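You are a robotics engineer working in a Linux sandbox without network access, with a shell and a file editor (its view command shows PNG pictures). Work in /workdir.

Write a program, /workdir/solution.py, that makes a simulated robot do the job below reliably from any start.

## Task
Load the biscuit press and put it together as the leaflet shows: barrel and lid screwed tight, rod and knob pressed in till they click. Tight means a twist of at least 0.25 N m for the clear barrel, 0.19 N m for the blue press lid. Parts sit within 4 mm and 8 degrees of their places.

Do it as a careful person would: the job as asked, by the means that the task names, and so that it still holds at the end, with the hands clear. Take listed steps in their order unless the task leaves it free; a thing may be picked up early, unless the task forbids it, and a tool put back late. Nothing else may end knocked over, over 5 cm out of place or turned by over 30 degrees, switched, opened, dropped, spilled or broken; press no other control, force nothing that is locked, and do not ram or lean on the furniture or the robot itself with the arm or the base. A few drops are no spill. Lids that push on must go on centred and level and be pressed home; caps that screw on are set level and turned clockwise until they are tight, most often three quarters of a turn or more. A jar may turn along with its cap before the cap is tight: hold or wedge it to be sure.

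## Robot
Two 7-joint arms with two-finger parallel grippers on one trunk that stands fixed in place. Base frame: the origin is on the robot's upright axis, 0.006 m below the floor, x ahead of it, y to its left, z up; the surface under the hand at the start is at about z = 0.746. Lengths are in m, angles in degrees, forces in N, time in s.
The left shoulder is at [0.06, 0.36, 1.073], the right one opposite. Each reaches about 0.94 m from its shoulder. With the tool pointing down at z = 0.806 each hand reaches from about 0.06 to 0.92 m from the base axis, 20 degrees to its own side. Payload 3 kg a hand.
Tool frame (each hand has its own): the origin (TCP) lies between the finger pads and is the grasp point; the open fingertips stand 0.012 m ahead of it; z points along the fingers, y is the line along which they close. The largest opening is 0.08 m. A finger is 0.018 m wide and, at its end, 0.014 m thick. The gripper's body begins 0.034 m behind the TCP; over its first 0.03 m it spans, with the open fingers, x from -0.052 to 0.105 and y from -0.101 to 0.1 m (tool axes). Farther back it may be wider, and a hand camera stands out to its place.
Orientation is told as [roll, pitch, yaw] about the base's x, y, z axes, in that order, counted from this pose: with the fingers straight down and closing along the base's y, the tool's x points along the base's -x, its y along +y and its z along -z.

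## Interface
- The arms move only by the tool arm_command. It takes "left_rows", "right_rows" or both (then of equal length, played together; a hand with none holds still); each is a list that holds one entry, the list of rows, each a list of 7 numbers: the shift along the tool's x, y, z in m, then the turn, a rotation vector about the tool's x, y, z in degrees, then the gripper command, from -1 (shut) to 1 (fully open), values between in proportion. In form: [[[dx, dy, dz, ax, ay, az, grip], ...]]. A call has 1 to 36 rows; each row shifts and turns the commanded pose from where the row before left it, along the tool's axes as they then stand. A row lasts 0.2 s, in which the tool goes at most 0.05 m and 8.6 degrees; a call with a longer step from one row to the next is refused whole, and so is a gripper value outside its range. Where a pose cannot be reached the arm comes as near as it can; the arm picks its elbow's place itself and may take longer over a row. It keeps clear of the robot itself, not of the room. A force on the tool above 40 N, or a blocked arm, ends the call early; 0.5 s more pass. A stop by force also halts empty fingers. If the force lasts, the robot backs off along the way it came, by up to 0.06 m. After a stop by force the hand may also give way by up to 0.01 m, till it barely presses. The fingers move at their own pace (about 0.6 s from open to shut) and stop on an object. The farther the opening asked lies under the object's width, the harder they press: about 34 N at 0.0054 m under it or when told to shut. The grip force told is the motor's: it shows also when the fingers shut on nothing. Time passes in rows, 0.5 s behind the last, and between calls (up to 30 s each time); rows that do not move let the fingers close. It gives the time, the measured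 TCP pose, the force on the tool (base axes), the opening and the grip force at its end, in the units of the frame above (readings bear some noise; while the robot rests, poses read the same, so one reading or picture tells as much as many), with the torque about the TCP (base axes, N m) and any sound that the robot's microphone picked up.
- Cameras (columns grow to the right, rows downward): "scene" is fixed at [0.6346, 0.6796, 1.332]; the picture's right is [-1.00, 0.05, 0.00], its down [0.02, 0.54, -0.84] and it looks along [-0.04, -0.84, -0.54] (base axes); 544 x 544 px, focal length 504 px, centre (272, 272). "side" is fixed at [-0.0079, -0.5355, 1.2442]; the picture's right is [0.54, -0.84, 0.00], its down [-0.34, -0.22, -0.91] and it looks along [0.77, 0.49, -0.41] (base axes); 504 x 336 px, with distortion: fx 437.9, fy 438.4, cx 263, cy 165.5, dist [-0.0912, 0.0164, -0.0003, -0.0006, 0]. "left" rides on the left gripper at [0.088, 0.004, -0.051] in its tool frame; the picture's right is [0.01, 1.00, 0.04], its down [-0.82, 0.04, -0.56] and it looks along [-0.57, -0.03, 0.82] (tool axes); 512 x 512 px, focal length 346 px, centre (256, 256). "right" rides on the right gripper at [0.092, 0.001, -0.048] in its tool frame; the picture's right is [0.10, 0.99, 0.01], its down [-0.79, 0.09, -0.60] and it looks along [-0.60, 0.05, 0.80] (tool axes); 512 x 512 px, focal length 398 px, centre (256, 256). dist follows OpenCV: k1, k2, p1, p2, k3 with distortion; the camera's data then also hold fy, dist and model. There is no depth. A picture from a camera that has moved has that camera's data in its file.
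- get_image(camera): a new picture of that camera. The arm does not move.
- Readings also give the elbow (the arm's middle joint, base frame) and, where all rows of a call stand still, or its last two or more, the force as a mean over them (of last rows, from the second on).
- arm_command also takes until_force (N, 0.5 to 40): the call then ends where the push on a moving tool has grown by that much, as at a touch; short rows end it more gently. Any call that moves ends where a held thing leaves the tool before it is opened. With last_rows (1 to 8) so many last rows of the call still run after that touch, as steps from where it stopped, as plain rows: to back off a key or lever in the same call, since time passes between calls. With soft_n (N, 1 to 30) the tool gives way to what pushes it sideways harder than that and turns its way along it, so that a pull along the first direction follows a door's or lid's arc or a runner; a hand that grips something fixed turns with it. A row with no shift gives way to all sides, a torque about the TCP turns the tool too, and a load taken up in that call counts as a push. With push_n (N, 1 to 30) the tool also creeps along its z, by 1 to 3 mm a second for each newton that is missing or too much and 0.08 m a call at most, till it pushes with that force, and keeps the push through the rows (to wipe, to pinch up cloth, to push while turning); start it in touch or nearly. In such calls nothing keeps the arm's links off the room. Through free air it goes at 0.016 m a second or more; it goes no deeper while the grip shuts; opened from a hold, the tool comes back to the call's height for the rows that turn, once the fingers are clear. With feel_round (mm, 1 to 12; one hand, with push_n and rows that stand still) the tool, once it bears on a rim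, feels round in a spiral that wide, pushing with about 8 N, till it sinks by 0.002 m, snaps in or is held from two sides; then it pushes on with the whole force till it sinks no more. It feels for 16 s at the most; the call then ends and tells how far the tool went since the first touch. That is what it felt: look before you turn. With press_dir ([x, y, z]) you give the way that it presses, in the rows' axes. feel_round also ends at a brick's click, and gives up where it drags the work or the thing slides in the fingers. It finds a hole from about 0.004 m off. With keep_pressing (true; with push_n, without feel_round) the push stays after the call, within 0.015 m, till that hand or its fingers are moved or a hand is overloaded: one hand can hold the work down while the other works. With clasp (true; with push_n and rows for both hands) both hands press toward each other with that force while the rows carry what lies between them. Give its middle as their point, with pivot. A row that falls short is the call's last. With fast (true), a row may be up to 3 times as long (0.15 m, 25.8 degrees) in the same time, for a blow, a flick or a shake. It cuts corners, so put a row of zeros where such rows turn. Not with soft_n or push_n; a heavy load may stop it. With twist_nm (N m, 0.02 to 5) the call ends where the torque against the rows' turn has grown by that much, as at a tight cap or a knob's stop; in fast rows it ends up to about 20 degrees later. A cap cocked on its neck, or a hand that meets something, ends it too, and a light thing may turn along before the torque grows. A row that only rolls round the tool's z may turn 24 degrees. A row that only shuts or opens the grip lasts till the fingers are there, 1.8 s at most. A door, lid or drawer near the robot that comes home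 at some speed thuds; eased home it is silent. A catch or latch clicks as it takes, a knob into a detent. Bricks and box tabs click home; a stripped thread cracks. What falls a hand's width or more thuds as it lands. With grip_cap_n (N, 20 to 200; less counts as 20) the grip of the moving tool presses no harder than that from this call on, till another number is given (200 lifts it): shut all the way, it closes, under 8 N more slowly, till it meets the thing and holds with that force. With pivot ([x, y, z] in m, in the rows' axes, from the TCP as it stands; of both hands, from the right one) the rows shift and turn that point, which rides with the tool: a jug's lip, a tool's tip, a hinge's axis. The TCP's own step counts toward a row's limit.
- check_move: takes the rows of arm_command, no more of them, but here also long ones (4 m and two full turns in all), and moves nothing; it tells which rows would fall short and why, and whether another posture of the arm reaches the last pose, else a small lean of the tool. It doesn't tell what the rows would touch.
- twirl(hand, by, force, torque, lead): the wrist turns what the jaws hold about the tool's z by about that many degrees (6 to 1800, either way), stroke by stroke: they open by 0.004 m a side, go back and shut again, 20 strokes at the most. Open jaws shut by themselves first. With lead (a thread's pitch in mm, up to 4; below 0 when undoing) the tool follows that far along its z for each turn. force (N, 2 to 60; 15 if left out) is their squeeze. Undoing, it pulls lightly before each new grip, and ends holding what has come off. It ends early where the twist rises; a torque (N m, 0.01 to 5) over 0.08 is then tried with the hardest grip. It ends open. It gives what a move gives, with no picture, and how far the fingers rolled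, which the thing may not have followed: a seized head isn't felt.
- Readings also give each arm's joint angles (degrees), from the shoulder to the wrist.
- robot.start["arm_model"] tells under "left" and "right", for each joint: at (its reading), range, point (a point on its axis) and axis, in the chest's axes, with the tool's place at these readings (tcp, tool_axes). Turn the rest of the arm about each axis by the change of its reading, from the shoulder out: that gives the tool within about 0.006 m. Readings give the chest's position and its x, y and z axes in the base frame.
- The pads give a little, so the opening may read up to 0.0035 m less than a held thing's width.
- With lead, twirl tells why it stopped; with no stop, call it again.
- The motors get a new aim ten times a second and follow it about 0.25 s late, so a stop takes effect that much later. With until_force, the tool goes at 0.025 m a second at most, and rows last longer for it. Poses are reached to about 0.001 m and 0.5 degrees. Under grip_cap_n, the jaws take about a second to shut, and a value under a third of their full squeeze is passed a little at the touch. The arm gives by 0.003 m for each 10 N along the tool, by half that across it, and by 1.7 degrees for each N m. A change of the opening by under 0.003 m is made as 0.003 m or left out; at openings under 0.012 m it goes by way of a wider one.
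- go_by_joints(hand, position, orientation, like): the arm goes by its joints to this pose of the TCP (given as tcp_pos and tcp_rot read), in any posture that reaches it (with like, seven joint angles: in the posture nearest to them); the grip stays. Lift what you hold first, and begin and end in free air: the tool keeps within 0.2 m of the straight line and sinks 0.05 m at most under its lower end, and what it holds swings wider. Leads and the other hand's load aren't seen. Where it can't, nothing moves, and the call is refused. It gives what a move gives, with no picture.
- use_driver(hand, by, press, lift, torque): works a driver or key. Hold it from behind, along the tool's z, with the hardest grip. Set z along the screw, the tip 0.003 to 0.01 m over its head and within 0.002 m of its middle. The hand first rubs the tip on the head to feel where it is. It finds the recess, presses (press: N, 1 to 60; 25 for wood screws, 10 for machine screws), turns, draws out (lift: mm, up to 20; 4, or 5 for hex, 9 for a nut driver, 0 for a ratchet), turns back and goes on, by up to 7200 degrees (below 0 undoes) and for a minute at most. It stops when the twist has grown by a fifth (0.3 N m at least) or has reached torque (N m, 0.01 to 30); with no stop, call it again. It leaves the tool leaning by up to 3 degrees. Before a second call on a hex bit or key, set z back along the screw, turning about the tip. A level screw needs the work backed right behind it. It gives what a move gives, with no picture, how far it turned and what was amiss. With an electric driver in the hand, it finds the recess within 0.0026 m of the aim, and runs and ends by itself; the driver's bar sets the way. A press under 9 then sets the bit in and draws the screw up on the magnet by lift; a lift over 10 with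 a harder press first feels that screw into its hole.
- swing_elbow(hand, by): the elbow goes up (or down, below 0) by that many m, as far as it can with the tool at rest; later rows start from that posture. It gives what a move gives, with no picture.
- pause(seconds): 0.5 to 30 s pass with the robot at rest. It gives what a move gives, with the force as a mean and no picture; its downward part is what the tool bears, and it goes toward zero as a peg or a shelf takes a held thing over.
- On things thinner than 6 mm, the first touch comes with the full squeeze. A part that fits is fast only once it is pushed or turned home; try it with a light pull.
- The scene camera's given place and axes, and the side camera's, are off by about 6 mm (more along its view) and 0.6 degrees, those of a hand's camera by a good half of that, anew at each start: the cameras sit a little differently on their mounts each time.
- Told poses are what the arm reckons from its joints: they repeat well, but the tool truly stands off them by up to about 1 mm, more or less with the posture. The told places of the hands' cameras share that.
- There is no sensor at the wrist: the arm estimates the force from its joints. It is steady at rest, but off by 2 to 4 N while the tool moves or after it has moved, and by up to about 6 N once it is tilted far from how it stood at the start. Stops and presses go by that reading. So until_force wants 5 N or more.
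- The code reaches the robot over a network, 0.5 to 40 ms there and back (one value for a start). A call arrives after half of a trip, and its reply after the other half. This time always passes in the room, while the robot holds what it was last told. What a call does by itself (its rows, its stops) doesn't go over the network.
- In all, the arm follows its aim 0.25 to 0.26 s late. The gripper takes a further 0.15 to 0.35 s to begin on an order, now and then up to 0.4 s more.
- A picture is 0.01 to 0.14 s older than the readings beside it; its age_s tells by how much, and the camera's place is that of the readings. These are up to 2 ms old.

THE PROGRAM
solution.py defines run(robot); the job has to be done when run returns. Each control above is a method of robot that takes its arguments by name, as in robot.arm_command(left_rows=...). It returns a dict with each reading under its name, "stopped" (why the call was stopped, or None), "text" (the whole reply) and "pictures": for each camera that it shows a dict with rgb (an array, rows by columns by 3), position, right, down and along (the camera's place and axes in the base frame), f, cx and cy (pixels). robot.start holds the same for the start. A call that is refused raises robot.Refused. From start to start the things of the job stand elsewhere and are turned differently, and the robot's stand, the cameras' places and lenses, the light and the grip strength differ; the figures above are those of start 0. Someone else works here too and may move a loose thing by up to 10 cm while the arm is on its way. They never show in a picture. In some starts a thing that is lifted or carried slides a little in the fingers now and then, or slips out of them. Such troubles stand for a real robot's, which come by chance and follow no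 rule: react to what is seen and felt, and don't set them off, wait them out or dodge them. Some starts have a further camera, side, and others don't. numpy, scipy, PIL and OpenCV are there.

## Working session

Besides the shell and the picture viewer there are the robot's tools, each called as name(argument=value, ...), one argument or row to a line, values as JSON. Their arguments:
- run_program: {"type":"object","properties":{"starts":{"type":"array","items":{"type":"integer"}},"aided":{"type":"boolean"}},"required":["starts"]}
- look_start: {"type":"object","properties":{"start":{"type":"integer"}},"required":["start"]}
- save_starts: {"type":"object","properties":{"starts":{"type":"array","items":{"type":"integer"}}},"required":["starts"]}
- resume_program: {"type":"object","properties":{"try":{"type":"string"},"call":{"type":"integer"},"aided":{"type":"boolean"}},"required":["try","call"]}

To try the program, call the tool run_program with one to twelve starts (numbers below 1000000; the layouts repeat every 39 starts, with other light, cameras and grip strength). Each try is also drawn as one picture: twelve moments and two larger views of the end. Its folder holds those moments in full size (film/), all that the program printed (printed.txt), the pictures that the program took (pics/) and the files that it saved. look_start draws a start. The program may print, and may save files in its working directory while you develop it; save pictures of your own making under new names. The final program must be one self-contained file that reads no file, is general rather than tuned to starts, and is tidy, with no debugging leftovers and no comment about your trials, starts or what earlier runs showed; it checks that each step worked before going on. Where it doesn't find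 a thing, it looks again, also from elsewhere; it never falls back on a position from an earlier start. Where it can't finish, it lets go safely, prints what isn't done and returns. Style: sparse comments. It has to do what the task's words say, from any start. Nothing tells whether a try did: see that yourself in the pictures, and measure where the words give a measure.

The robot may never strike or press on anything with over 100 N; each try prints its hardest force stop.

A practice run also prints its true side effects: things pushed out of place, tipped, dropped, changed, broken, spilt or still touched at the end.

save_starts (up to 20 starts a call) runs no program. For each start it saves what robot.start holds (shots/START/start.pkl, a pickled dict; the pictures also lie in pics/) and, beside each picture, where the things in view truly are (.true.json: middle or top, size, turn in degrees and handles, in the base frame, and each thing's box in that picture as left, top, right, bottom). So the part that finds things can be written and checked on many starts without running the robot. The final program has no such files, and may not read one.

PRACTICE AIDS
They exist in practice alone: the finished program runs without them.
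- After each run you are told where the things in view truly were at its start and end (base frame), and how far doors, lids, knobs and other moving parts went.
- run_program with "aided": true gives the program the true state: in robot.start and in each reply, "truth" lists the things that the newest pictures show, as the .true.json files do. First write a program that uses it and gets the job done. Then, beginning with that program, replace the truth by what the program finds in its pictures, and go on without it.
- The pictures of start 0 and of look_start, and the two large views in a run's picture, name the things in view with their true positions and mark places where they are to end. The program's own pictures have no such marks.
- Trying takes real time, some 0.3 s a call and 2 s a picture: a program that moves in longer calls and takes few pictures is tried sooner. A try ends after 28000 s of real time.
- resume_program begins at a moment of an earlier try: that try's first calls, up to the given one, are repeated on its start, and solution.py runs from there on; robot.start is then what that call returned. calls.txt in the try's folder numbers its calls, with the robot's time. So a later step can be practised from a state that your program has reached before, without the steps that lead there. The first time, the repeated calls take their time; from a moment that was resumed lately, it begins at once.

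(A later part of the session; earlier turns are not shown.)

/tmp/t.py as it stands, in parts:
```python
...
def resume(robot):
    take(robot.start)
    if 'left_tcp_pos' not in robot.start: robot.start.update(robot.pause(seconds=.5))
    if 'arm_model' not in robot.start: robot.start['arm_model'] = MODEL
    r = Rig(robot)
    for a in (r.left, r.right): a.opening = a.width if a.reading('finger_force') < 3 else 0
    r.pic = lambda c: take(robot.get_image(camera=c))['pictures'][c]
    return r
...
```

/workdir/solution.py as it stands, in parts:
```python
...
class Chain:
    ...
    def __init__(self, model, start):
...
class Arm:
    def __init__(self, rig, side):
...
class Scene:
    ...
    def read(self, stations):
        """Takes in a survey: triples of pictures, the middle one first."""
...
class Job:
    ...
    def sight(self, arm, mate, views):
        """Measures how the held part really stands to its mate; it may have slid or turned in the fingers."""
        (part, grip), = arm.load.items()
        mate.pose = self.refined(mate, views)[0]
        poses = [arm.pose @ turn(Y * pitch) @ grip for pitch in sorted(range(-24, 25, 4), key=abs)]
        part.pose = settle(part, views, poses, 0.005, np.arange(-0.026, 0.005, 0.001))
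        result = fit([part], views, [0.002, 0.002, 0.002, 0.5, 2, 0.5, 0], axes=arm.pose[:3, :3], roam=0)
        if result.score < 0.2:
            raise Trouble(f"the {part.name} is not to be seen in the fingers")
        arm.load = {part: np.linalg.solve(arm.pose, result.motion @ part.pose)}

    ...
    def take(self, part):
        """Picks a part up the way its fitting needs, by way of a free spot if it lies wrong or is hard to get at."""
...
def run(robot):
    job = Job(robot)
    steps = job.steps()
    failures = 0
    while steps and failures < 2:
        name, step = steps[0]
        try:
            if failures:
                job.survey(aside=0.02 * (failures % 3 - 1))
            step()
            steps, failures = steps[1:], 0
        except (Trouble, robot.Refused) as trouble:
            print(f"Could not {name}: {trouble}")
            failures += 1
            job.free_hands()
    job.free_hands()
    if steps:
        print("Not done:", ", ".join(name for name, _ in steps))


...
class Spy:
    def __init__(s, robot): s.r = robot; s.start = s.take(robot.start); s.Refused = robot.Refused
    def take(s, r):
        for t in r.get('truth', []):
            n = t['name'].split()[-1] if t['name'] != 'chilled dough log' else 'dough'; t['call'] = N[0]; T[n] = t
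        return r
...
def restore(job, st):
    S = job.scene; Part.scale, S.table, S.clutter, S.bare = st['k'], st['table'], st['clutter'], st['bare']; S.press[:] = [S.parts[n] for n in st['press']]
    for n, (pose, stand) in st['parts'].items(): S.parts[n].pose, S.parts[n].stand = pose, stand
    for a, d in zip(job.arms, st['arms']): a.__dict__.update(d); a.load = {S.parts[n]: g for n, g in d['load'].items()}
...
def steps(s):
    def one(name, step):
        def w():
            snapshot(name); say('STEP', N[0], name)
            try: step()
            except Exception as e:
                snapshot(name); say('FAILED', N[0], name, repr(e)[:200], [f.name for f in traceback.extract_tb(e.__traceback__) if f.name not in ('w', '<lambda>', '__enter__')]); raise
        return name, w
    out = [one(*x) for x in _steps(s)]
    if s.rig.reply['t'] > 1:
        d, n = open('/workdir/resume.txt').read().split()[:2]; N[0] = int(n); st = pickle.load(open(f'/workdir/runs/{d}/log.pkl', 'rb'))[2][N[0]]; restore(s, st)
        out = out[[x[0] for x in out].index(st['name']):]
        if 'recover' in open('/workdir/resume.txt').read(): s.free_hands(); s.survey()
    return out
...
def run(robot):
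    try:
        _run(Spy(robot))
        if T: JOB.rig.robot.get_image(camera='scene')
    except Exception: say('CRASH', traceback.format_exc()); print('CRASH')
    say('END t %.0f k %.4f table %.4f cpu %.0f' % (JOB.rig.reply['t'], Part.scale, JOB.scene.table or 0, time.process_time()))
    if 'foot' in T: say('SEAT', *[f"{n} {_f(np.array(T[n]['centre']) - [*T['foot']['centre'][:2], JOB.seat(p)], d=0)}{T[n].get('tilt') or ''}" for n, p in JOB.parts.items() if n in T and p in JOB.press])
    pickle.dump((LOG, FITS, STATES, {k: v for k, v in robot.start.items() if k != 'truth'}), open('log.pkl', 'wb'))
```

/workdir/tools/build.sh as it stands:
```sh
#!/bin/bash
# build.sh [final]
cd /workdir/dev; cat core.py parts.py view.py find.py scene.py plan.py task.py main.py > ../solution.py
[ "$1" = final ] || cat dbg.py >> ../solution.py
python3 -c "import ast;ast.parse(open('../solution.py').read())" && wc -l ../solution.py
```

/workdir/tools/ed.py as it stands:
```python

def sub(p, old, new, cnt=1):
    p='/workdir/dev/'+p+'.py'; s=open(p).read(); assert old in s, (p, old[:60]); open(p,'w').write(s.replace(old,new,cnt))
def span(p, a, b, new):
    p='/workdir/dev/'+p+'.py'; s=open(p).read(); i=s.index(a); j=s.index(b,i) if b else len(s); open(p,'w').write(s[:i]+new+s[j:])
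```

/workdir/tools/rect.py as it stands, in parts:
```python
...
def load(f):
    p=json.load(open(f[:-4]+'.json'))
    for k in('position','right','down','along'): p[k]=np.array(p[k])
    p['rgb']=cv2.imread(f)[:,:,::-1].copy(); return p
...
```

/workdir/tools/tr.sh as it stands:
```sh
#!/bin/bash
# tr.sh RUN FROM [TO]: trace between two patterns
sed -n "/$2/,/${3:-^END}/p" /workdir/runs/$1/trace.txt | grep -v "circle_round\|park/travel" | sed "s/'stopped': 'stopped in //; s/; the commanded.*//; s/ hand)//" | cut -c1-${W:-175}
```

```bash
cd /workdir && ls runs/034_start138 | head -20; cat runs/034_start138/printed.txt | head; python3 - <<'E'
import pickle
L=pickle.load(open('/workdir/runs/034_start138/log.pkl','rb'))
for e in L[0]:
    if 540<e['n']<700 or e['n']>790:
        print(e['n'],{n:(e['T'][n].get('turn'),e['T'][n]['call']) for n in ('foot','barrel','lid')})
print(L[0][-1]['T']['lid'])
E
```

```text
calls.txt
film
film.png
log.pkl
pics
printed.txt
solution.py
trace.txt
Could not screw the lid tight: the lid does not get tight
Could not screw the lid tight: the lid does not get tight
Not done: screw the lid tight, slip on the collar, slip on the handle, set on the knob, click the knob home
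549 {'foot': (None, 549), 'barrel': (None, 549), 'lid': (None, 549)}
552 {'foot': (None, 552), 'barrel': (None, 552), 'lid': (None, 552)}
555 {'foot': (None, 555), 'barrel': (None, 555), 'lid': (None, 555)}
560 {'foot': (None, 560), 'barrel': (None, 560), 'lid': (None, 560)}
563 {'foot': (None, 563), 'barrel': (None, 563), 'lid': (None, 563)}
568 {'foot': (None, 568), 'barrel': (None, 568), 'lid': (None, 568)}
688 {'foot': (None, 688), 'barrel': (None, 688), 'lid': (None, 688)}
691 {'foot': (None, 691), 'barrel': (None, 691), 'lid': (None, 691)}
694 {'foot': (None, 694), 'barrel': (None, 694), 'lid': (None, 694)}
697 {'foot': (None, 697), 'barrel': (None, 697), 'lid': (None, 697)}
793 {'foot': (None, 793), 'barrel': (None, 793), 'lid': (None, 793)}
796 {'foot': (None, 796), 'barrel': (None, 796), 'lid': (None, 796)}
799 {'foot': (None, 799), 'barrel': (None, 799), 'lid': (None, 799)}
804 {'foot': (None, 804), 'barrel': (None, 804), 'lid': (None, 804)}
{'name': 'blue press lid', 'centre': [0.479, 0.01, 0.847], 'size': [0.056, 0.056, 0.025], 'yaw': -71.0, 'tilt': 0, 'foot_top_z': [0.835, 0.86], 'call': 804}
```

```bash
cd /workdir && python3 - <<'E'
import pickle
L=pickle.load(open('/workdir/runs/034_start138/log.pkl','rb'))
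for e in L[0]:
    if e['n'] in (568,688,804):
        print(e['n'],{n:(e['T'][n].get('yaw'),e['T'][n]['centre'],e['T'][n]['call']) for n in ('foot','barrel','lid')})
E
grep -E "screw l (26|[0-9]+) .*\[-?[01] 4[34] (2|3)[0-9]\]" runs/034_start138/trace.txt | cut -c5-130 | tail -24;  W=140 tools/tr.sh 033_start140 "STEP.*screw the lid" "STEP.*collar" | cut -c3- | tail -22
```

```text
568 {'foot': (-49.0, [0.471, 0.01, 0.746], 568), 'barrel': (112.0, [0.471, 0.01, 0.796], 568), 'lid': (-112.0, [0.471, 0.01, 0.847], 568)}
688 {'foot': (-66.0, [0.479, 0.01, 0.746], 688), 'barrel': (95.0, [0.479, 0.01, 0.796], 688), 'lid': (-71.0, [0.479, 0.01, 0.847], 688)}
804 {'foot': (-66.0, [0.479, 0.01, 0.746], 804), 'barrel': (95.0, [0.479, 0.01, 0.796], 804), 'lid': (-71.0, [0.479, 0.01, 0.847], 804)}
648 tighten_lid/screw l 26 981 [477.9 9.7 854.3] [0 43 30] F [-11 2 14] Tz -0.13 -0.32 w 55.1 29.1  
654 tighten_lid/screw l 26 995 [478.4 9.3 853.6] [0 43 30] F [-13 1 16] Tz 0.03 -0.44 w 53.6 27.5  
660 tighten_lid/screw l 26 1010 [479.0 10.6 854.4] [-0 43 30] F [-12 1 17] Tz -0.06 -0.27 w 55.1 28.6  
666 tighten_lid/screw l 26 1024 [478.7 9.9 853.9] [0 43 31] F [-12 -0 15] Tz -0.06 -0.6 w 53.6 27.4  
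672 tighten_lid/screw l 26 1039 [479.8 10.7 855.0] [0 43 30] F [-13 3 15] Tz 0.01 -0.61 w 55.1 28.7  
678 tighten_lid/screw l 26 1055 [478.6 9.7 855.7] [0 43 30] F [-16 4 15] Tz -0.02 -0.47 w 54.1 28.7  
812 tighten_lid/screw l 10 1195 [483.4 11.2 855.6] [0 43 28] F [-0 1 14] Tz -0.19 -0.31 w 55.1 28.7  
818 tighten_lid/screw l 10 1204 [483.8 11.8 854.5] [0 43 28] F [0 1 10] Tz -0.31 -0.1 w 53.6 27.8  
824 tighten_lid/screw l 10 1214 [482.6 11.5 854.8] [0 43 28] F [-1 0 11] Tz -0.26 -0.14 w 54.3 28.8  
830 tighten_lid/screw l 10 1223 [483.0 11.7 854.5] [0 43 28] F [-1 -1 10] Tz -0.19 -0.23 w 55.1 29.0  
836 tighten_lid/screw l 10 1232 [484.5 11.7 853.7] [-0 43 28] F [-0 2 11] Tz -0.1 -0.18 w 53.8 27.1  
842 tighten_lid/screw l 10 1242 [482.3 12.2 853.1] [0 43 28] F [-1 -1 10] Tz -0.17 -0.26 w 54.1 28.8  
848 tighten_lid/screw l 10 1251 [483.5 11.3 852.5] [0 43 28] F [-0 2 11] Tz -0.15 -0.41 w 55.1 29.0  
854 tighten_lid/screw l 26 1265 [483.7 11.9 852.7] [-0 43 30] F [4 -0 9] Tz -0.23 -0.11 w 54.6 28.2  
860 tighten_lid/screw l 26 1277 [482.9 12.1 852.7] [0 43 30] F [1 1 10] Tz -0.27 -0.19 w 53.6 29.1  
866 tighten_lid/screw l 26 1290 [482.0 11.5 852.1] [0 43 30] F [0 1 10] Tz -0.29 -0.11 w 55.1 28.9  
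872 tighten_lid/screw l 26 1303 [483.0 11.7 852.1] [-0 43 30] F [0 -0 11] Tz -0.29 -0.18 w 54.3 28.4  
878 tighten_lid/screw l 26 1316 [481.8 11.6 851.3] [1 43 30] F [-1 0 10] Tz -0.17 -0.25 w 53.8 29.0  
884 tighten_lid/screw l 26 1328 [482.6 11.8 852.3] [0 43 30] F [-0 0 13] Tz -0.26 -0.31 w 55.1 29.2  
890 tighten_lid/screw l 26 1341 [482.9 11.7 851.8] [0 43 30] F [2 2 11] Tz -0.19 -0.05 w 54.1 28.2  
896 tighten_lid/screw l 26 1354 [482.5 11.4 851.9] [0 43 31] F [-2 2 12] Tz -0.11 -0.18 w 53.8 28.6  
902 tighten_lid/screw l 26 1366 [483.0 11.4 851.6] [0 43 30] F [-0 2 12] Tz -0.19 -0.35 w 55.1 29.5  
908 tighten_lid/screw l 26 1379 [483.8 12.0 851.0] [-0 43 30] F [3 1 6] Tz -0.14 -0.07 w 53.8 27.9  
914 tighten_lid/screw l 26 1392 [482.5 11.7 850.9] [0 43 30] F [1 1 11] Tz -0.13 -0.27 w 54.9 28.7  
. 474 grip/jaws r 1 791 [499.3 -23.8 854.4] [-0 42 -28] F [-5 -6 2] Tz -0.14 -0.42 w 52.8 43.7  
. 475 tighten_lid/screw r 1 791 [499.3 -23.8 854.3] [-0 43 -28] F [-7 -7 10] Tz -0.14 -0.41 w 52.8 43.8  
. 476 tighten_lid/screw r 10 794 [496.5 -24.1 853.7] [-0 43 -108] F [-8 -5 8] Tz -0.19 -0.47 w 52.8 44.0  
. 477 screw/nudge r 1 795 [496.5 -24.1 853.7] [-0 43 -108] F [-8 -4 9] Tz -0.19 -0.2 w 52.8 43.0  
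. 478 screw/jaws r 1 797 [494.8 -25.5 853.8] [-0 43 -108] F [-0 -1 0] Tz -0.14 -0.46 w 71.8 0.1  
. 479 tighten_lid/screw r 10 799 [500.1 -23.6 854.1] [0 42 -28] F [-1 -2 -0] Tz -0.17 -0.34 w 71.8 0.1  
. 480 grip/jaws r 1 801 [499.5 -24.8 853.6] [0 42 -28] F [-3 -4 1] Tz -0.18 -0.25 w 53.6 44.3  
. 481 tighten_lid/screw r 1 802 [499.8 -24.7 853.6] [0 42 -28] F [-6 -7 10] Tz -0.2 -0.2 w 53.6 44.6  
. 482 tighten_lid/screw r 26 807 [495.7 -25.7 853.1] [0 43 -106] F [-9 -4 6] Tz -0.12 -0.34 w 53.6 43.9  
. 483 screw/nudge r 1 808 [495.7 -25.7 853.1] [0 43 -106] F [-10 -5 10] Tz -0.14 -0.34 w 53.6 44.3  
. 484 screw/jaws r 1 810 [494.2 -27.5 853.3] [0 43 -106] F [-1 -1 -0] Tz -0.25 -0.35 w 72.6 0.0  
. 485 tighten_lid/screw r 10 812 [500.3 -23.6 854.2] [0 42 -27] F [-1 -2 2] Tz -0.09 -0.49 w 72.6 0.1  
. 486 grip/jaws r 1 814 [500.1 -25.1 853.9] [0 42 -28] F [-3 -5 1] Tz -0.04 -0.53 w 53.1 44.1  
. 487 tighten_lid/screw r 1 815 [500.5 -24.9 854.0] [-0 42 -28] F [-5 -8 10] Tz -0.19 -0.58 w 53.1 44.2  
. 488 tighten_lid/screw r 26 822 [496.2 -26.8 853.3] [0 43 -95] F [-2 -2 -0] Tz -0.35 -0.39 w 53.0 43.2 !! {row 24 (right: the torque grew
. 489 tighten_lid/screw r 1 822 [496.0 -27.0 853.2] [0 43 -96] F [-0 -2 -0] Tz -0.1 -0.66 w 53.0 43.2  
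. 490 tighten_lid/screw r 1 823 [495.7 -27.0 853.2] [0 43 -97] F [-2 -4 0] Tz 0.3 -1.12 w 52.8 43.6  
. 491 steadied/jaws l 1 824 [495.9 -18.4 817.4] [4 88 104] F [-1 -2 5] Tz -0.58 -0.28 w 79.8 0.1  
. 492 tighten_lid/steadied l 5 827 [481.3 69.9 820.1] [4 88 103] F [0 -4 4] Tz -0.7 -0.25 w 79.8 0.1  
. 493 enclosed/jaws r 1 828 [495.8 -26.7 853.2] [0 43 -98] F [-1 -1 0] Tz -0.25 -0.71 w 71.8 0.0  
. 494 enclosed/nudge r 3 829 [495.6 -26.7 902.6] [0 43 -98] F [-1 -1 -0] Tz -0.16 -0.5 w 71.8 0.0  
EP 494 slip on the collar
```

View /workdir/runs/034_start138/film.png

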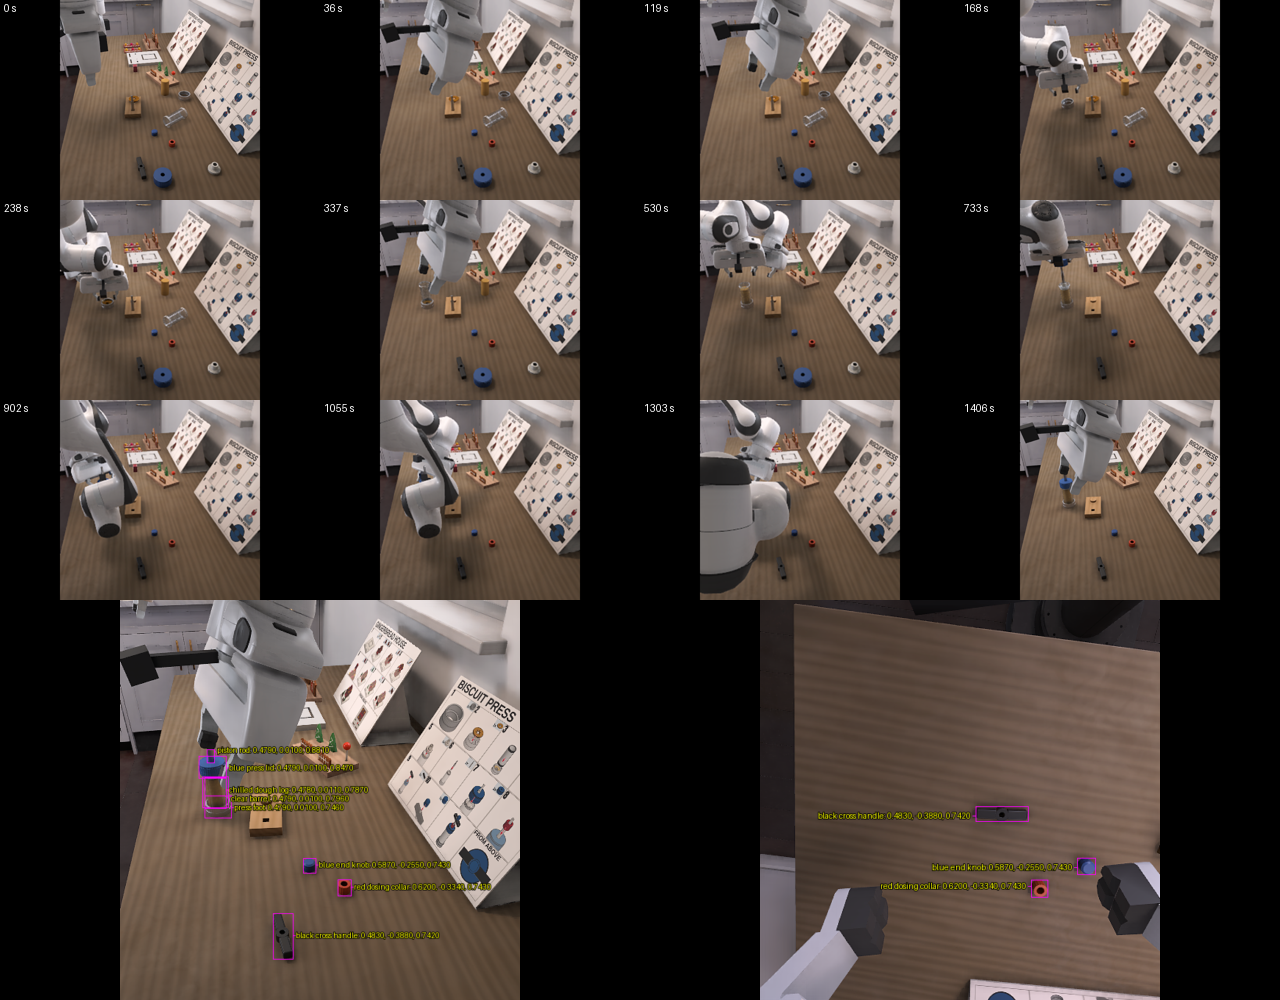

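```bash
cd /workdir && grep -h SEAT runs/03[0-3]*/trace.txt | cut -c1-170; W=150 tools/tr.sh 034_start138 "STEP 474" "STEP 555" | grep -v "side \|go/travel" | cut -c3- | sed -n '6,60p'; W=150 tools/tr.sh 033_start140 "STEP.*set on the lid" "STEP.*screw the lid" | grep -v "side \|go/travel" | cut -c3- | tail -12
```

```text
SEAT foot [0 0 -0] disc [0 0 -1] barrel [0 0 -0]180 dough [1 2 -0] piston [1 2 1]1 rod [0 -15 0]3
SEAT foot [0 0 1] disc [0 0 0] barrel [0 0 1]180
SEAT foot [0 0 1] disc [0 0 0] barrel [0 0 0] dough [1 0 -0] piston [0 0 0] rod [0 0 2] lid [0 0 1] collar [0 0 1]
SEAT foot [0 0 -0] disc [0 0 -1] barrel [0 0 -0]180 dough [-1 -1 -7] piston [-1 0 -14] rod [15 -2 -16]
SEAT foot [0 0 -0] disc [0 0 -1]
SEAT foot [0 0 -0] disc [0 0 -0]
SEAT foot [0 0 -1] disc [0 0 -1]
SEAT foot [0 0 -0] disc [-1 0 -1] barrel [0 0 -0] dough [-1 -2 -0] piston [0 -1 1]
SEAT
SEAT foot [0 0 -1] disc [-1 -1 -1]
SEAT foot [0 0 -0] disc [1 0 -1] barrel [0 0 -0] dough [2 0 -0] piston [1 0 1] rod [1 0 -1] lid [0 0 0] collar [1 0 1] handle [1 -1 1] knob [1 0 -0]
SEAT foot [0 0 -1] disc [0 -1 -0] barrel [0 0 -0]180 dough [-2 1 0] piston [0 0 0]
. 486 pick/nudge r 3 710 [528.5 -451.7 784.6] [0 43 0] F [1 1 0] Tz -0.05 -0.03 w 54.9 29.2  
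fit fit_press rod [490, 493, 496] moved [-0.1 0.9 0.0] rot 0.0 err [0.2 0.4 2.0] tilt 0  score 0.59
fit refined rod [490, 493, 496] moved [-0.2 -0.1 -0.1] rot 0.4 err [0.0 0.3 1.9] tilt 0  score 0.50
fit sight lid [490, 493, 496] moved [1.4 -0.0 1.4] rot 0.6 err [2.1 -0.4 1.0] tilt 0  score 0.73
. 497 add/trim r 3 733 [469.8 7.0 955.0] [0 39 -105] F [2 0 4] Tz -0.21 -0.13 w 54.9 29.2  
. 498 add/trim r 1 734 [469.6 7.0 950.2] [1 39 -105] F [1 1 2] Tz -0.36 -0.13 w 54.9 29.3  
. 499 sink/trim r 1 734 [469.5 7.3 949.7] [0 39 -104] F [2 1 2] Tz -0.39 -0.12 w 54.9 29.4  
. 500 lower/trim r 36 740 [469.0 7.1 899.8] [0 38 -105] F [2 -2 4] Tz -0.07 -0.17 w 54.9 28.5 !! {row 29 (right'} 
. 501 lower/nudge r 3 742 [469.1 6.9 899.6] [0 39 -105] F [4 -0 10] Tz 0.09 -0.15 w 54.9 29.3  
. 502 lower/nudge r 1 742 [469.2 7.2 899.8] [0 39 -105] F [4 -0 4] Tz 0.05 -0.15 w 54.9 29.2  
. 503 sink/nudge r 1 743 [469.4 7.3 904.4] [0 38 -105] F [2 0 0] Tz -0.16 -0.17 w 54.9 29.3  
. 504 sink/trim r 1 744 [468.9 6.2 903.2] [1 39 -105] F [1 1 1] Tz -0.21 -0.17 w 54.9 29.0  
. 505 lower/trim r 21 745 [468.9 5.8 899.6] [1 39 -105] F [2 1 3] Tz -0.18 -0.17 w 54.9 28.4 !! {row 4 (right:'} 
. 506 lower/nudge r 3 746 [469.3 6.2 899.4] [1 39 -105] F [3 1 10] Tz -0.14 -0.16 w 54.9 29.5  
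. 507 lower/nudge r 1 747 [469.1 5.8 899.6] [1 39 -105] F [3 1 3] Tz -0.22 -0.16 w 54.9 29.0  
. 508 sink/nudge r 1 748 [469.1 6.0 904.7] [1 39 -105] F [2 -0 1] Tz -0.3 -0.15 w 54.9 29.2  
. 509 sink/trim r 1 748 [468.1 6.6 903.5] [-0 39 -105] F [3 -1 3] Tz -0.2 -0.15 w 54.9 29.4  
. 510 lower/trim r 22 750 [468.9 6.6 899.7] [-0 39 -105] F [3 1 3] Tz -0.12 -0.17 w 54.9 29.0 !! {row 5 (right:'} 
. 511 lower/nudge r 3 751 [468.7 7.1 899.5] [0 39 -105] F [4 1 9] Tz -0.1 -0.16 w 54.9 29.3  
. 512 lower/nudge r 1 752 [468.7 7.0 899.8] [-0 39 -105] F [4 1 3] Tz -0.13 -0.18 w 54.9 29.0  
. 513 sink/nudge r 1 752 [468.4 7.0 904.7] [-0 39 -105] F [3 0 1] Tz -0.14 -0.16 w 54.9 29.0  
. 514 sink/trim r 1 753 [469.8 6.4 903.3] [1 39 -105] F [2 0 3] Tz -0.18 -0.16 w 54.9 29.1  
. 515 lower/trim r 21 755 [470.5 6.8 899.7] [1 39 -105] F [2 0 3] Tz -0.2 -0.13 w 54.9 28.2 !! {row 5 (right:'} 
. 516 lower/nudge r 3 756 [470.9 7.2 899.5] [1 39 -105] F [2 -0 10] Tz -0.23 -0.17 w 54.9 29.1  
. 517 lower/nudge r 1 756 [470.6 6.8 899.7] [1 39 -105] F [1 1 4] Tz -0.36 -0.13 w 54.9 29.4  
. 518 sink/nudge r 1 757 [470.5 6.7 904.4] [1 39 -105] F [3 -1 2] Tz -0.16 -0.15 w 54.9 29.3  
. 519 sink/trim r 1 758 [469.1 8.7 903.4] [1 39 -105] F [4 -2 2] Tz 0.02 -0.15 w 54.9 29.0  
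. 520 lower/trim r 22 759 [469.4 8.9 898.8] [1 39 -105] F [3 -1 2] Tz -0.16 -0.13 w 54.9 28.6 !! {row 5 (right:'} 
. 521 lower/nudge r 3 760 [468.9 8.2 896.0] [1 39 -105] F [4 -1 3] Tz -0.05 -0.15 w 54.9 28.8  
. 522 lower/trim r 18 764 [469.1 8.7 866.0] [0 39 -105] F [3 1 2] Tz -0.13 -0.14 w 54.9 28.9 !! {row 18 (right'} 
. 523 lower/nudge r 3 766 [468.8 8.5 864.9] [0 39 -105] F [2 0 8] Tz -0.07 -0.13 w 54.9 29.2  
. 524 lower/nudge r 1 766 [469.0 8.4 865.7] [0 38 -105] F [4 3 1] Tz -0.13 -0.13 w 54.9 29.2  
. 525 sink/nudge r 1 767 [469.0 8.4 871.2] [0 38 -105] F [4 1 0] Tz -0.02 -0.14 w 54.9 28.9  
. 526 sink/trim r 1 768 [468.0 6.5 869.9] [1 39 -104] F [2 -0 2] Tz -0.29 -0.14 w 54.9 29.0  
. 527 lower/trim r 5 769 [469.0 6.1 865.0] [1 39 -104] F [3 -0 3] Tz -0.06 -0.13 w 54.9 28.9 !! {row 5 (right:'} 
. 528 lower/nudge r 3 770 [468.9 6.1 864.7] [0 39 -105] F [1 -1 10] Tz -0.06 -0.16 w 54.9 29.1  
. 529 lower/nudge r 1 771 [468.9 6.2 864.9] [0 39 -105] F [3 0 4] Tz -0.09 -0.11 w 54.9 29.2  
. 530 sink/nudge r 1 772 [468.8 6.4 869.9] [0 39 -105] F [2 0 2] Tz -0.15 -0.14 w 54.9 29.0  
. 531 sink/trim r 1 772 [469.8 6.0 868.6] [0 39 -104] F [4 0 3] Tz -0.02 -0.14 w 54.9 29.0  
. 532 lower/trim r 4 774 [470.4 5.8 864.6] [0 39 -105] F [1 1 2] Tz -0.14 -0.16 w 54.9 28.7 !! {row 4 (right:'} 
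. 533 lower/nudge r 3 775 [470.7 5.9 864.6] [0 39 -105] F [0 -0 9] Tz -0.15 -0.14 w 54.9 29.0  
. 534 lower/nudge r 1 776 [470.6 6.0 864.7] [0 39 -105] F [1 1 2] Tz -0.18 -0.14 w 54.9 28.7  
. 535 sink/nudge r 1 776 [470.8 6.0 870.1] [0 39 -105] F [2 0 1] Tz -0.22 -0.16 w 54.9 28.7  
. 536 sink/trim r 1 777 [467.8 7.1 868.0] [0 39 -105] F [3 -0 3] Tz -0.08 -0.17 w 54.9 29.1  
. 537 lower/trim r 4 779 [468.6 8.3 864.3] [0 39 -104] F [3 1 4] Tz -0.12 -0.15 w 54.9 28.9 !! {row 4 (right:'} 
. 538 lower/nudge r 3 780 [468.6 8.4 864.2] [0 39 -104] F [2 0 11] Tz -0.13 -0.19 w 54.9 28.9  
. 539 lower/nudge r 1 781 [468.7 8.4 864.3] [0 39 -104] F [3 2 4] Tz -0.14 -0.17 w 54.9 28.6  
. 540 sink/nudge r 1 781 [468.5 8.3 869.3] [0 39 -104] F [2 1 1] Tz -0.15 -0.18 w 54.9 28.8  
. 541 sink/trim r 1 782 [470.3 7.5 867.2] [1 39 -104] F [1 0 1] Tz -0.16 -0.19 w 54.9 28.7  
. 542 lower/trim r 3 783 [470.1 8.7 862.3] [0 39 -105] F [2 1 4] Tz 0.01 -0.18 w 54.9 28.9  
. 543 release/jaws r 1 784 [470.1 8.6 862.3] [0 39 -105] F [2 -0 3] Tz 0.0 -0.17 w 68.9 0.0  
. 544 release/nudge r 1 785 [470.3 8.2 872.1] [0 39 -105] F [3 1 -0] Tz -0.05 -0.18 w 68.9 0.0  
. 545 add/nudge r 8 787 [470.3 8.1 976.1] [0 39 -105] F [3 1 0] Tz -0.19 -0.19 w 68.9 0.0  
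. 546 add/jaws r 1 788 [470.5 8.6 976.3] [0 39 -105] F [3 0 2] Tz -0.23 -0.22 w 79.8 0.1  
fit fit_press rod [549, 552, 555] moved [1.5 -0.1 0.0] rot 0.0 err [1.5 0.2 1.9] tilt 0  score 0.28
. 408 lower/nudge l 3 673 [494.1 -20.4 901.1] [0 44 105] F [-1 -1 12] Tz -0.15 -0.1 w 52.6 43.3  
. 409 lower/nudge l 1 674 [494.1 -20.2 901.2] [0 44 105] F [-1 -1 4] Tz -0.2 -0.1 w 52.6 43.7  
. 410 sink/nudge l 1 675 [494.0 -20.5 906.6] [0 44 105] F [-2 -1 3] Tz -0.13 -0.1 w 52.6 43.6  
. 411 sink/trim l 1 675 [494.1 -21.3 904.7] [-0 43 105] F [-1 -1 4] Tz -0.21 -0.11 w 52.6 43.9  
. 412 lower/trim l 21 680 [494.7 -22.0 864.1] [-0 43 105] F [-1 -3 -1] Tz -0.07 -0.12 w 52.6 44.2  
. 413 release/jaws l 1 681 [494.8 -22.1 864.9] [0 44 105] F [-1 -1 4] Tz -0.08 -0.11 w 66.7 0.1  
. 414 release/nudge l 1 682 [494.7 -22.1 874.7] [0 44 105] F [-1 0 4] Tz -0.22 -0.13 w 66.7 0.1  
. 415 add/nudge l 7 684 [494.4 -21.7 977.6] [0 44 105] F [-0 0 3] Tz -0.22 -0.12 w 66.7 0.1  
. 416 add/jaws l 1 685 [494.4 -21.7 977.5] [0 44 105] F [-0 0 2] Tz -0.21 -0.12 w 79.7 0.0  
fit fit_press barrel [418, 420, 422] moved [-0.6 -1.2 0.0] rot 0.0 err [-1.4 1.9 -0.0] tilt 0  score 0.33
fit check lid [418, 420, 422] moved [-0.3 -2.2 -0.2] rot 0.0 err [-0.0 0.5 -0.5] tilt 0  score 0.53
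EP 422 screw the lid tight
```

```bash
cd /workdir && python3 - <<'E'
import pickle,glob
for d in sorted(glob.glob('/workdir/runs/03[0-4]*')):
    L=pickle.load(open(d+'/log.pkl','rb')); out=[];last=None
    for e in L[0]:
        T=e['T']
        if not all(n in T for n in('foot','barrel','lid')): continue
        b,f,l=T['barrel'],T['foot'],T['lid']
        if abs(b['centre'][0]-f['centre'][0])+abs(b['centre'][1]-f['centre'][1])<0.005 and b['call']==f['call']:
            x=(round(1000*(b['centre'][2]-f['centre'][2])/b['size'][2]*0.1),b['tilt'],round(1000*(l['centre'][2]-b['centre'][2])/b['size'][2]*0.1) if l['centre'][2]<0.87 and l['centre'][2]>0.8 else None, round(b['yaw']-f['yaw'])%360//5*5)
            if x!=last: out.append((e['n'],*x)); last=x
    if out: print(d[-12:],out)
E
```

```text
Traceback (most recent call last):
  File "<stdin>", line 3, in <module>
FileNotFoundError: [Errno 2] No such file or directory: '/workdir/runs/030_start133/log.pkl'
```

```bash
cd /workdir && python3 - <<'E'
import pickle,glob
for d in sorted(glob.glob('/workdir/runs/03[0-4]*/log.pkl')):
    L=pickle.load(open(d,'rb')); out=[];last=None
    for e in L[0]:
        T=e['T']
        if not all(n in T for n in('foot','barrel','lid')): continue
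        b,f,l=T['barrel'],T['foot'],T['lid']
        if abs(b['centre'][0]-f['centre'][0])+abs(b['centre'][1]-f['centre'][1])<0.005 and b['call']==f['call']:
            x=(round(1000*(b['centre'][2]-f['centre'][2])/b['size'][2]*0.1),b['tilt'],round(1000*(l['centre'][2]-b['centre'][2])/b['size'][2]*0.1) if l['centre'][2]<0.88 and l['centre'][2]>0.8 else None, round(b['yaw']-f['yaw'])%360//5*5)
            if x!=last: out.append((e['n'],*x)); last=x
    if out: print(d[14:26],out)
E
```

```text
031_start121 [(170, 181, 180, None, 65), (172, 181, 180, None, 335), (174, 74, 180, None, 335), (185, 60, 180, None, 335), (234, 54, 180, None, 30), (281, 52, 180, None, 190)]
031_start124 [(289, 182, 180, None, 330), (291, 182, 180, None, 240), (293, 75, 180, None, 240), (304, 59, 180, None, 240), (352, 54, 180, None, 300), (360, 53, 180, None, 305)]
031_start137 [(169, 183, 0, None, 60), (171, 183, 0, None, 150), (173, 74, 0, None, 150), (180, 57, 0, None, 150), (229, 52, 0, None, 225), (366, 52, 0, 58, 225), (443, 52, 0, 53, 225)]
031_start138 [(172, 181, 180, None, 5), (174, 181, 180, None, 275), (176, 73, 180, None, 275), (183, 57, 180, None, 275), (232, 53, 180, None, 45), (260, 52, 180, None, 40)]
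032_start139 [(169, 171, 0, None, 190), (171, 170, 0, None, 280), (174, 93, 0, None, 280), (176, 70, 0, None, 280)]
032_start140 [(170, 178, 0, None, 15), (172, 178, 0, None, 290), (175, 95, 0, None, 285), (177, 72, 0, None, 285), (202, 59, 0, None, 285), (250, 53, 0, None, 30), (276, 52, 0, None, 295)]
033_start139 [(169, 92, 0, None, 220)]
033_start140 [(171, 94, 0, None, 275), (185, 59, 0, None, 275), (237, 53, 0, None, 0), (257, 52, 0, None, 285), (418, 52, 0, 60, 280), (498, 52, 0, 53, 285)]
033_start141 [(263, 92, 180, None, 215), (277, 58, 180, None, 215), (329, 53, 180, None, 290), (349, 53, 180, None, 265)]
034_start138 [(232, 94, 179, None, 35), (251, 57, 180, None, 35), (308, 52, 179, None, 165), (335, 52, 180, None, 160), (549, 52, 180, 53, 160)]
034_start139 [(398, 94, 0, None, 250)]
034_start142 [(232, 96, 0, None, 100)]
034_start143 [(232, 96, 180, None, 255)]
```

```bash
cd /workdir
tools/build.sh && sed -i 's/sorted(range(-24, 25, 4), key=abs)/[0]/; s/failures < 2/failures < 1/' solution.py && echo "034_start138 474" > resume.txt && sed -n 472,476p runs/034_start138/calls.txt | cut -c1-120
```

```text
1566 ../solution.py
472 684.5 s arm_command
473 685.8 s arm_command
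474 687.3 s arm_command
475 690.3 s arm_command
476 695.0 s arm_command
```

resume_program(
  try="034_start138",
  call=474,
  aided=true,
)

```text
start 138: the program crashed; ended at 687 s after 0 calls; force stops 0; side effects: none; picture: runs/035_start138/film.png
truly, at the start (base frame, m): press foot middle [0.816, -0.078, 0.746], turned 21.0 degrees; star disc middle [0.583, -0.031, 0.765], turned -74.0 degrees; chilled dough log middle [0.749, -0.008, 0.772], turned -40.0 degrees; white piston middle [0.69, -0.486, 0.747], turned -96.0 degrees; red dosing collar middle [0.62, -0.334, 0.743], turned 111.0 degrees; black cross handle middle [0.483, -0.388, 0.742], turned -98.0 degrees; clear barrel middle [0.693, -0.22, 0.757], turned 16.0 degrees; piston rod middle [0.556, -0.098, 0.782], turned -169.0 degrees; blue press lid middle [0.528, -0.452, 0.746], turned -6.0 degrees; blue end knob middle [0.587, -0.255, 0.743], turned -39.0 degrees; parts holder middle [0.569, -0.062, 0.749], turned -110.0 degrees; biscuit fence middle [0.778, 0.086, 0.757], turned -83.0 degrees; biscuit fence middle [0.767, 0.179, 0.757], turned -83.0 degrees; biscuit chimney middle [0.704, 0.298, 0.752], turned -106.0 degrees; red lollipop middle [0.836, 0.074, 0.771], turned -83.0 degrees; biscuit rack middle [0.801, 0.136, 0.742], turned -83.0 degrees
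truly, at the end (base frame, m): press foot middle [0.471, 0.01, 0.746], turned -49.0 degrees; star disc middle [0.471, 0.011, 0.747], turned -114.0 degrees; chilled dough log middle [0.47, 0.011, 0.787], turned 19.0 degrees; white piston middle [0.47, 0.01, 0.839], turned -25.0 degrees; red dosing collar middle [0.62, -0.334, 0.743], turned 111.0 degrees; black cross handle middle [0.483, -0.388, 0.742], turned -98.0 degrees; clear barrel middle [0.471, 0.01, 0.796], turned 112.0 degrees; piston rod middle [0.47, 0.01, 0.881], turned -90.0 degrees; blue press lid middle [0.528, -0.452, 0.746], turned -6.0 degrees; blue end knob middle [0.587, -0.255, 0.743], turned -39.0 degrees; parts holder middle [0.569, -0.062, 0.749], turned -110.0 degrees; biscuit fence middle [0.778, 0.086, 0.757], turned -83.0 degrees; red lollipop middle [0.836, 0.074, 0.771], turned -83.0 degrees; biscuit fence middle [0.767, 0.179, 0.757], turned -83.0 degrees; biscuit rack middle [0.801, 0.136, 0.742], turned -83.0 degrees; biscuit tree middle [0.828, 0.141, 0.772], turned -83.0 degrees
CRASH
Traceback (most recent call last):
  File "solution.py", line 1564, in run
    say('END t %.0f k %.4f table %.4f cpu %.0f' % (JOB.rig.reply['t'], Part.scale, JOB.scene.table or 0, time.process_time()))
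                                                   ^^^^^^^
AttributeError: 'Job' object has no attribute 'rig'
```

```bash
cd /workdir && tail -3 runs/035_start138/trace.txt; python3 - <<'E'
exec(open('/workdir/tools/ed.py').read())
sub('dbg',"    def __init__(s, robot): s.r = robot; s.start = s.take(robot.start); s.Refused = robot.Refused\n","""    def __init__(s, robot):
        s.r = robot; s.start = s.take(robot.start); s.Refused = robot.Refused; s.resumed = s.start.get('t', 9) > 1
        if s.resumed: s.start = pickle.load(open('/workdir/runs/%s/log.pkl' % open('/workdir/resume.txt').read().split()[0], 'rb'))[3]
""")
sub('dbg',"    if s.rig.reply['t'] > 1:\n","    if s.rig.robot.resumed:\n")
sub('dbg',"restore(s, st)\n","restore(s, st); s.rig.reply = st['reply']\n")
sub('dbg',"for k, v in robot.start.items() if k != 'truth'}), open","for k, v in JOB.rig.robot.start.items() if k != 'truth'}), open")
E
tools/build.sh && sed -i 's/sorted(range(-24, 25, 4), key=abs)/[0]/; s/failures < 2/failures < 1/' solution.py
```

```text
              ~~~~~~~~~~~~~~~~~~~~~^^^^^^
KeyError: 'left'

1568 ../solution.py
```

resume_program(
  try="034_start138",
  call=474,
  aided=true,
)

```text
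start 138: the program ran to its end; ended at 714 s after 15 calls; force stops 0; side effects: none; picture: runs/036_start138/film.png
truly, at the start (base frame, m): press foot middle [0.816, -0.078, 0.746], turned 21.0 degrees; star disc middle [0.583, -0.031, 0.765], turned -74.0 degrees; chilled dough log middle [0.749, -0.008, 0.772], turned -40.0 degrees; white piston middle [0.69, -0.486, 0.747], turned -96.0 degrees; red dosing collar middle [0.62, -0.334, 0.743], turned 111.0 degrees; black cross handle middle [0.483, -0.388, 0.742], turned -98.0 degrees; clear barrel middle [0.693, -0.22, 0.757], turned 16.0 degrees; piston rod middle [0.556, -0.098, 0.782], turned -169.0 degrees; blue press lid middle [0.528, -0.452, 0.746], turned -6.0 degrees; blue end knob middle [0.587, -0.255, 0.743], turned -39.0 degrees; parts holder middle [0.569, -0.062, 0.749], turned -110.0 degrees; biscuit fence middle [0.778, 0.086, 0.757], turned -83.0 degrees; biscuit fence middle [0.767, 0.179, 0.757], turned -83.0 degrees; biscuit chimney middle [0.704, 0.298, 0.752], turned -106.0 degrees; red lollipop middle [0.836, 0.074, 0.771], turned -83.0 degrees; biscuit rack middle [0.801, 0.136, 0.742], turned -83.0 degrees
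truly, at the end (base frame, m): press foot middle [0.471, 0.01, 0.746], turned -49.0 degrees; star disc middle [0.471, 0.011, 0.747], turned -114.0 degrees; chilled dough log middle [0.47, 0.011, 0.787], turned 19.0 degrees; white piston middle [0.47, 0.01, 0.839], turned -25.0 degrees; red dosing collar middle [0.62, -0.334, 0.743], turned 111.0 degrees; black cross handle middle [0.483, -0.388, 0.742], turned -98.0 degrees; clear barrel middle [0.471, 0.01, 0.796], turned 112.0 degrees; piston rod middle [0.47, 0.01, 0.881], turned -90.0 degrees; blue press lid middle [0.552, -0.362, 0.746], turned -21.0 degrees; blue end knob middle [0.587, -0.255, 0.743], turned -39.0 degrees
Could not set on the lid: the lid slipped out of the fingers
Not done: set on the lid, screw the lid tight, slip on the collar, slip on the handle, set on the knob, click the knob home
```

```bash
cd /workdir && cut -c1-200 runs/036_start138/trace.txt; W=150 tools/tr.sh 034_start138 "STEP 474" "STEP 555" | head -10
```

```text
STEP 474 set on the lid
  . 475 park/travel l 12 690 [426.7 434.8 1097.5] [-0 20 -0] F [1 -1 2] Tz -0.15 0.04 w 0.0 22.5  
  . 476 park/travel r 17 694 [416.6 -428.3 1093.4] [-0 24 -0] F [0 3 0] Tz -0.14 -0.13 w 59.0 0.1  
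 > pick 476 lid 
  . 477 go/travel r 12 698 [578.2 -448.0 813.5] [43 -0 90] F [0 2 0] Tz 0.18 -0.14 w 80.1 0.0  
  . 480 locate/circle_round r 6 700 [578.8 -448.1 813.4] [-0 43 -0] F [1 2 1] Tz -0.05 -0.08 w 80.1 0.1  
  fit locate lid [479, 482] moved [-0.2 -1.5 0.0] rot 0.0 err [-0.5 0.7 0.9] tilt 0 grow -0.7% score 0.79
  . 483 go/travel r 2 702 [529.9 -451.1 786.7] [0 43 0] F [1 3 -0] Tz 0.07 -0.09 w 69.9 0.1  
  . 484 reach/trim r 7 704 [529.8 -451.2 754.0] [0 43 -0] F [-0 2 2] Tz 0.07 -0.08 w 69.9 0.1  
  . 485 grip/jaws r 1 706 [529.6 -451.3 754.0] [0 43 -0] F [-0 2 2] Tz 0.06 -0.07 w 54.9 28.6  
  . 486 pick/nudge r 3 707 [529.7 -451.4 783.2] [0 43 -0] F [-0 2 -0] Tz -0.01 -0.05 w 54.9 28.8  
  . 487 go/travel r 35 709 [529.3 -451.3 936.1] [0 43 -0] F [2 2 -1] Tz 0.09 -0.06 w 45.0 0.0 !! {'stopped': 'stopped in row 8 (right hand): the held thing left the tool; the commanded ', 'heard': 'th
FAILED 487 set on the lid Trouble('the lid slipped out of the fingers') ['add', 'go', 'travel', 'follow']
  . 488 park/travel r 14 714 [416.6 -428.3 1092.5] [0 24 0] F [0 2 2] Tz -0.1 -0.09 w 0.0 21.7  
END t 714 k 0.9609 table 0.7345 cpu 3
SEAT foot [0 0 -1] disc [0 1 -0] barrel [0 0 -1]180 dough [-1 1 -0] piston [-1 0 -0] rod [-1 0 -2]
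STEP 474 set on the lid
 > pick 476 lid 
  . 477 go/travel r 12 699 [579.4 -449.3 815.6] [43 0 90] F [1 1 -2] Tz -0.15 -0.13 w 80.1 0.1  
  fit locate lid [479, 482] moved [-0.2 -1.8 0.1] rot 0.0 err [-0.5 0.4 1.0] tilt 0 grow -1.1% score 0.77
  . 483 go/travel r 2 705 [530.3 -452.2 786.0] [0 43 0] F [1 1 1] Tz -0.04 -0.08 w 69.9 0.0  
  . 484 reach/trim r 7 707 [529.0 -451.8 754.1] [0 43 0] F [0 1 2] Tz -0.07 -0.03 w 69.9 0.0  
  . 485 grip/jaws r 1 708 [529.0 -451.8 754.1] [0 43 0] F [0 1 1] Tz -0.16 -0.05 w 54.9 28.9  
  . 486 pick/nudge r 3 710 [528.5 -451.7 784.6] [0 43 0] F [1 1 0] Tz -0.05 -0.03 w 54.9 29.2  
  . 487 go/travel r 35 717 [472.2 8.2 976.5] [-0 43 -105] F [2 -1 2] Tz -0.17 -0.01 w 54.9 28.8  
  . 488 go/travel l 21 722 [564.4 69.1 991.9] [0 -41 -145] F [2 -2 3] Tz -0.17 -0.29 w 79.6 0.1  
```

```bash
cd /workdir && python3 - <<'E'
exec(open('/workdir/tools/ed.py').read())
sub('dbg',"        if 'recover' in open","        if 'only' in open('/workdir/resume.txt').read(): out = out[:int(open('/workdir/resume.txt').read().split('only')[1].split()[0])]\n        if 'recover' in open")
E
echo "034_start138 474 only 1" > resume.txt; tools/build.sh && sed -i 's/sorted(range(-24, 25, 4), key=abs)/[0]/' solution.py
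```

```text
1569 ../solution.py
```

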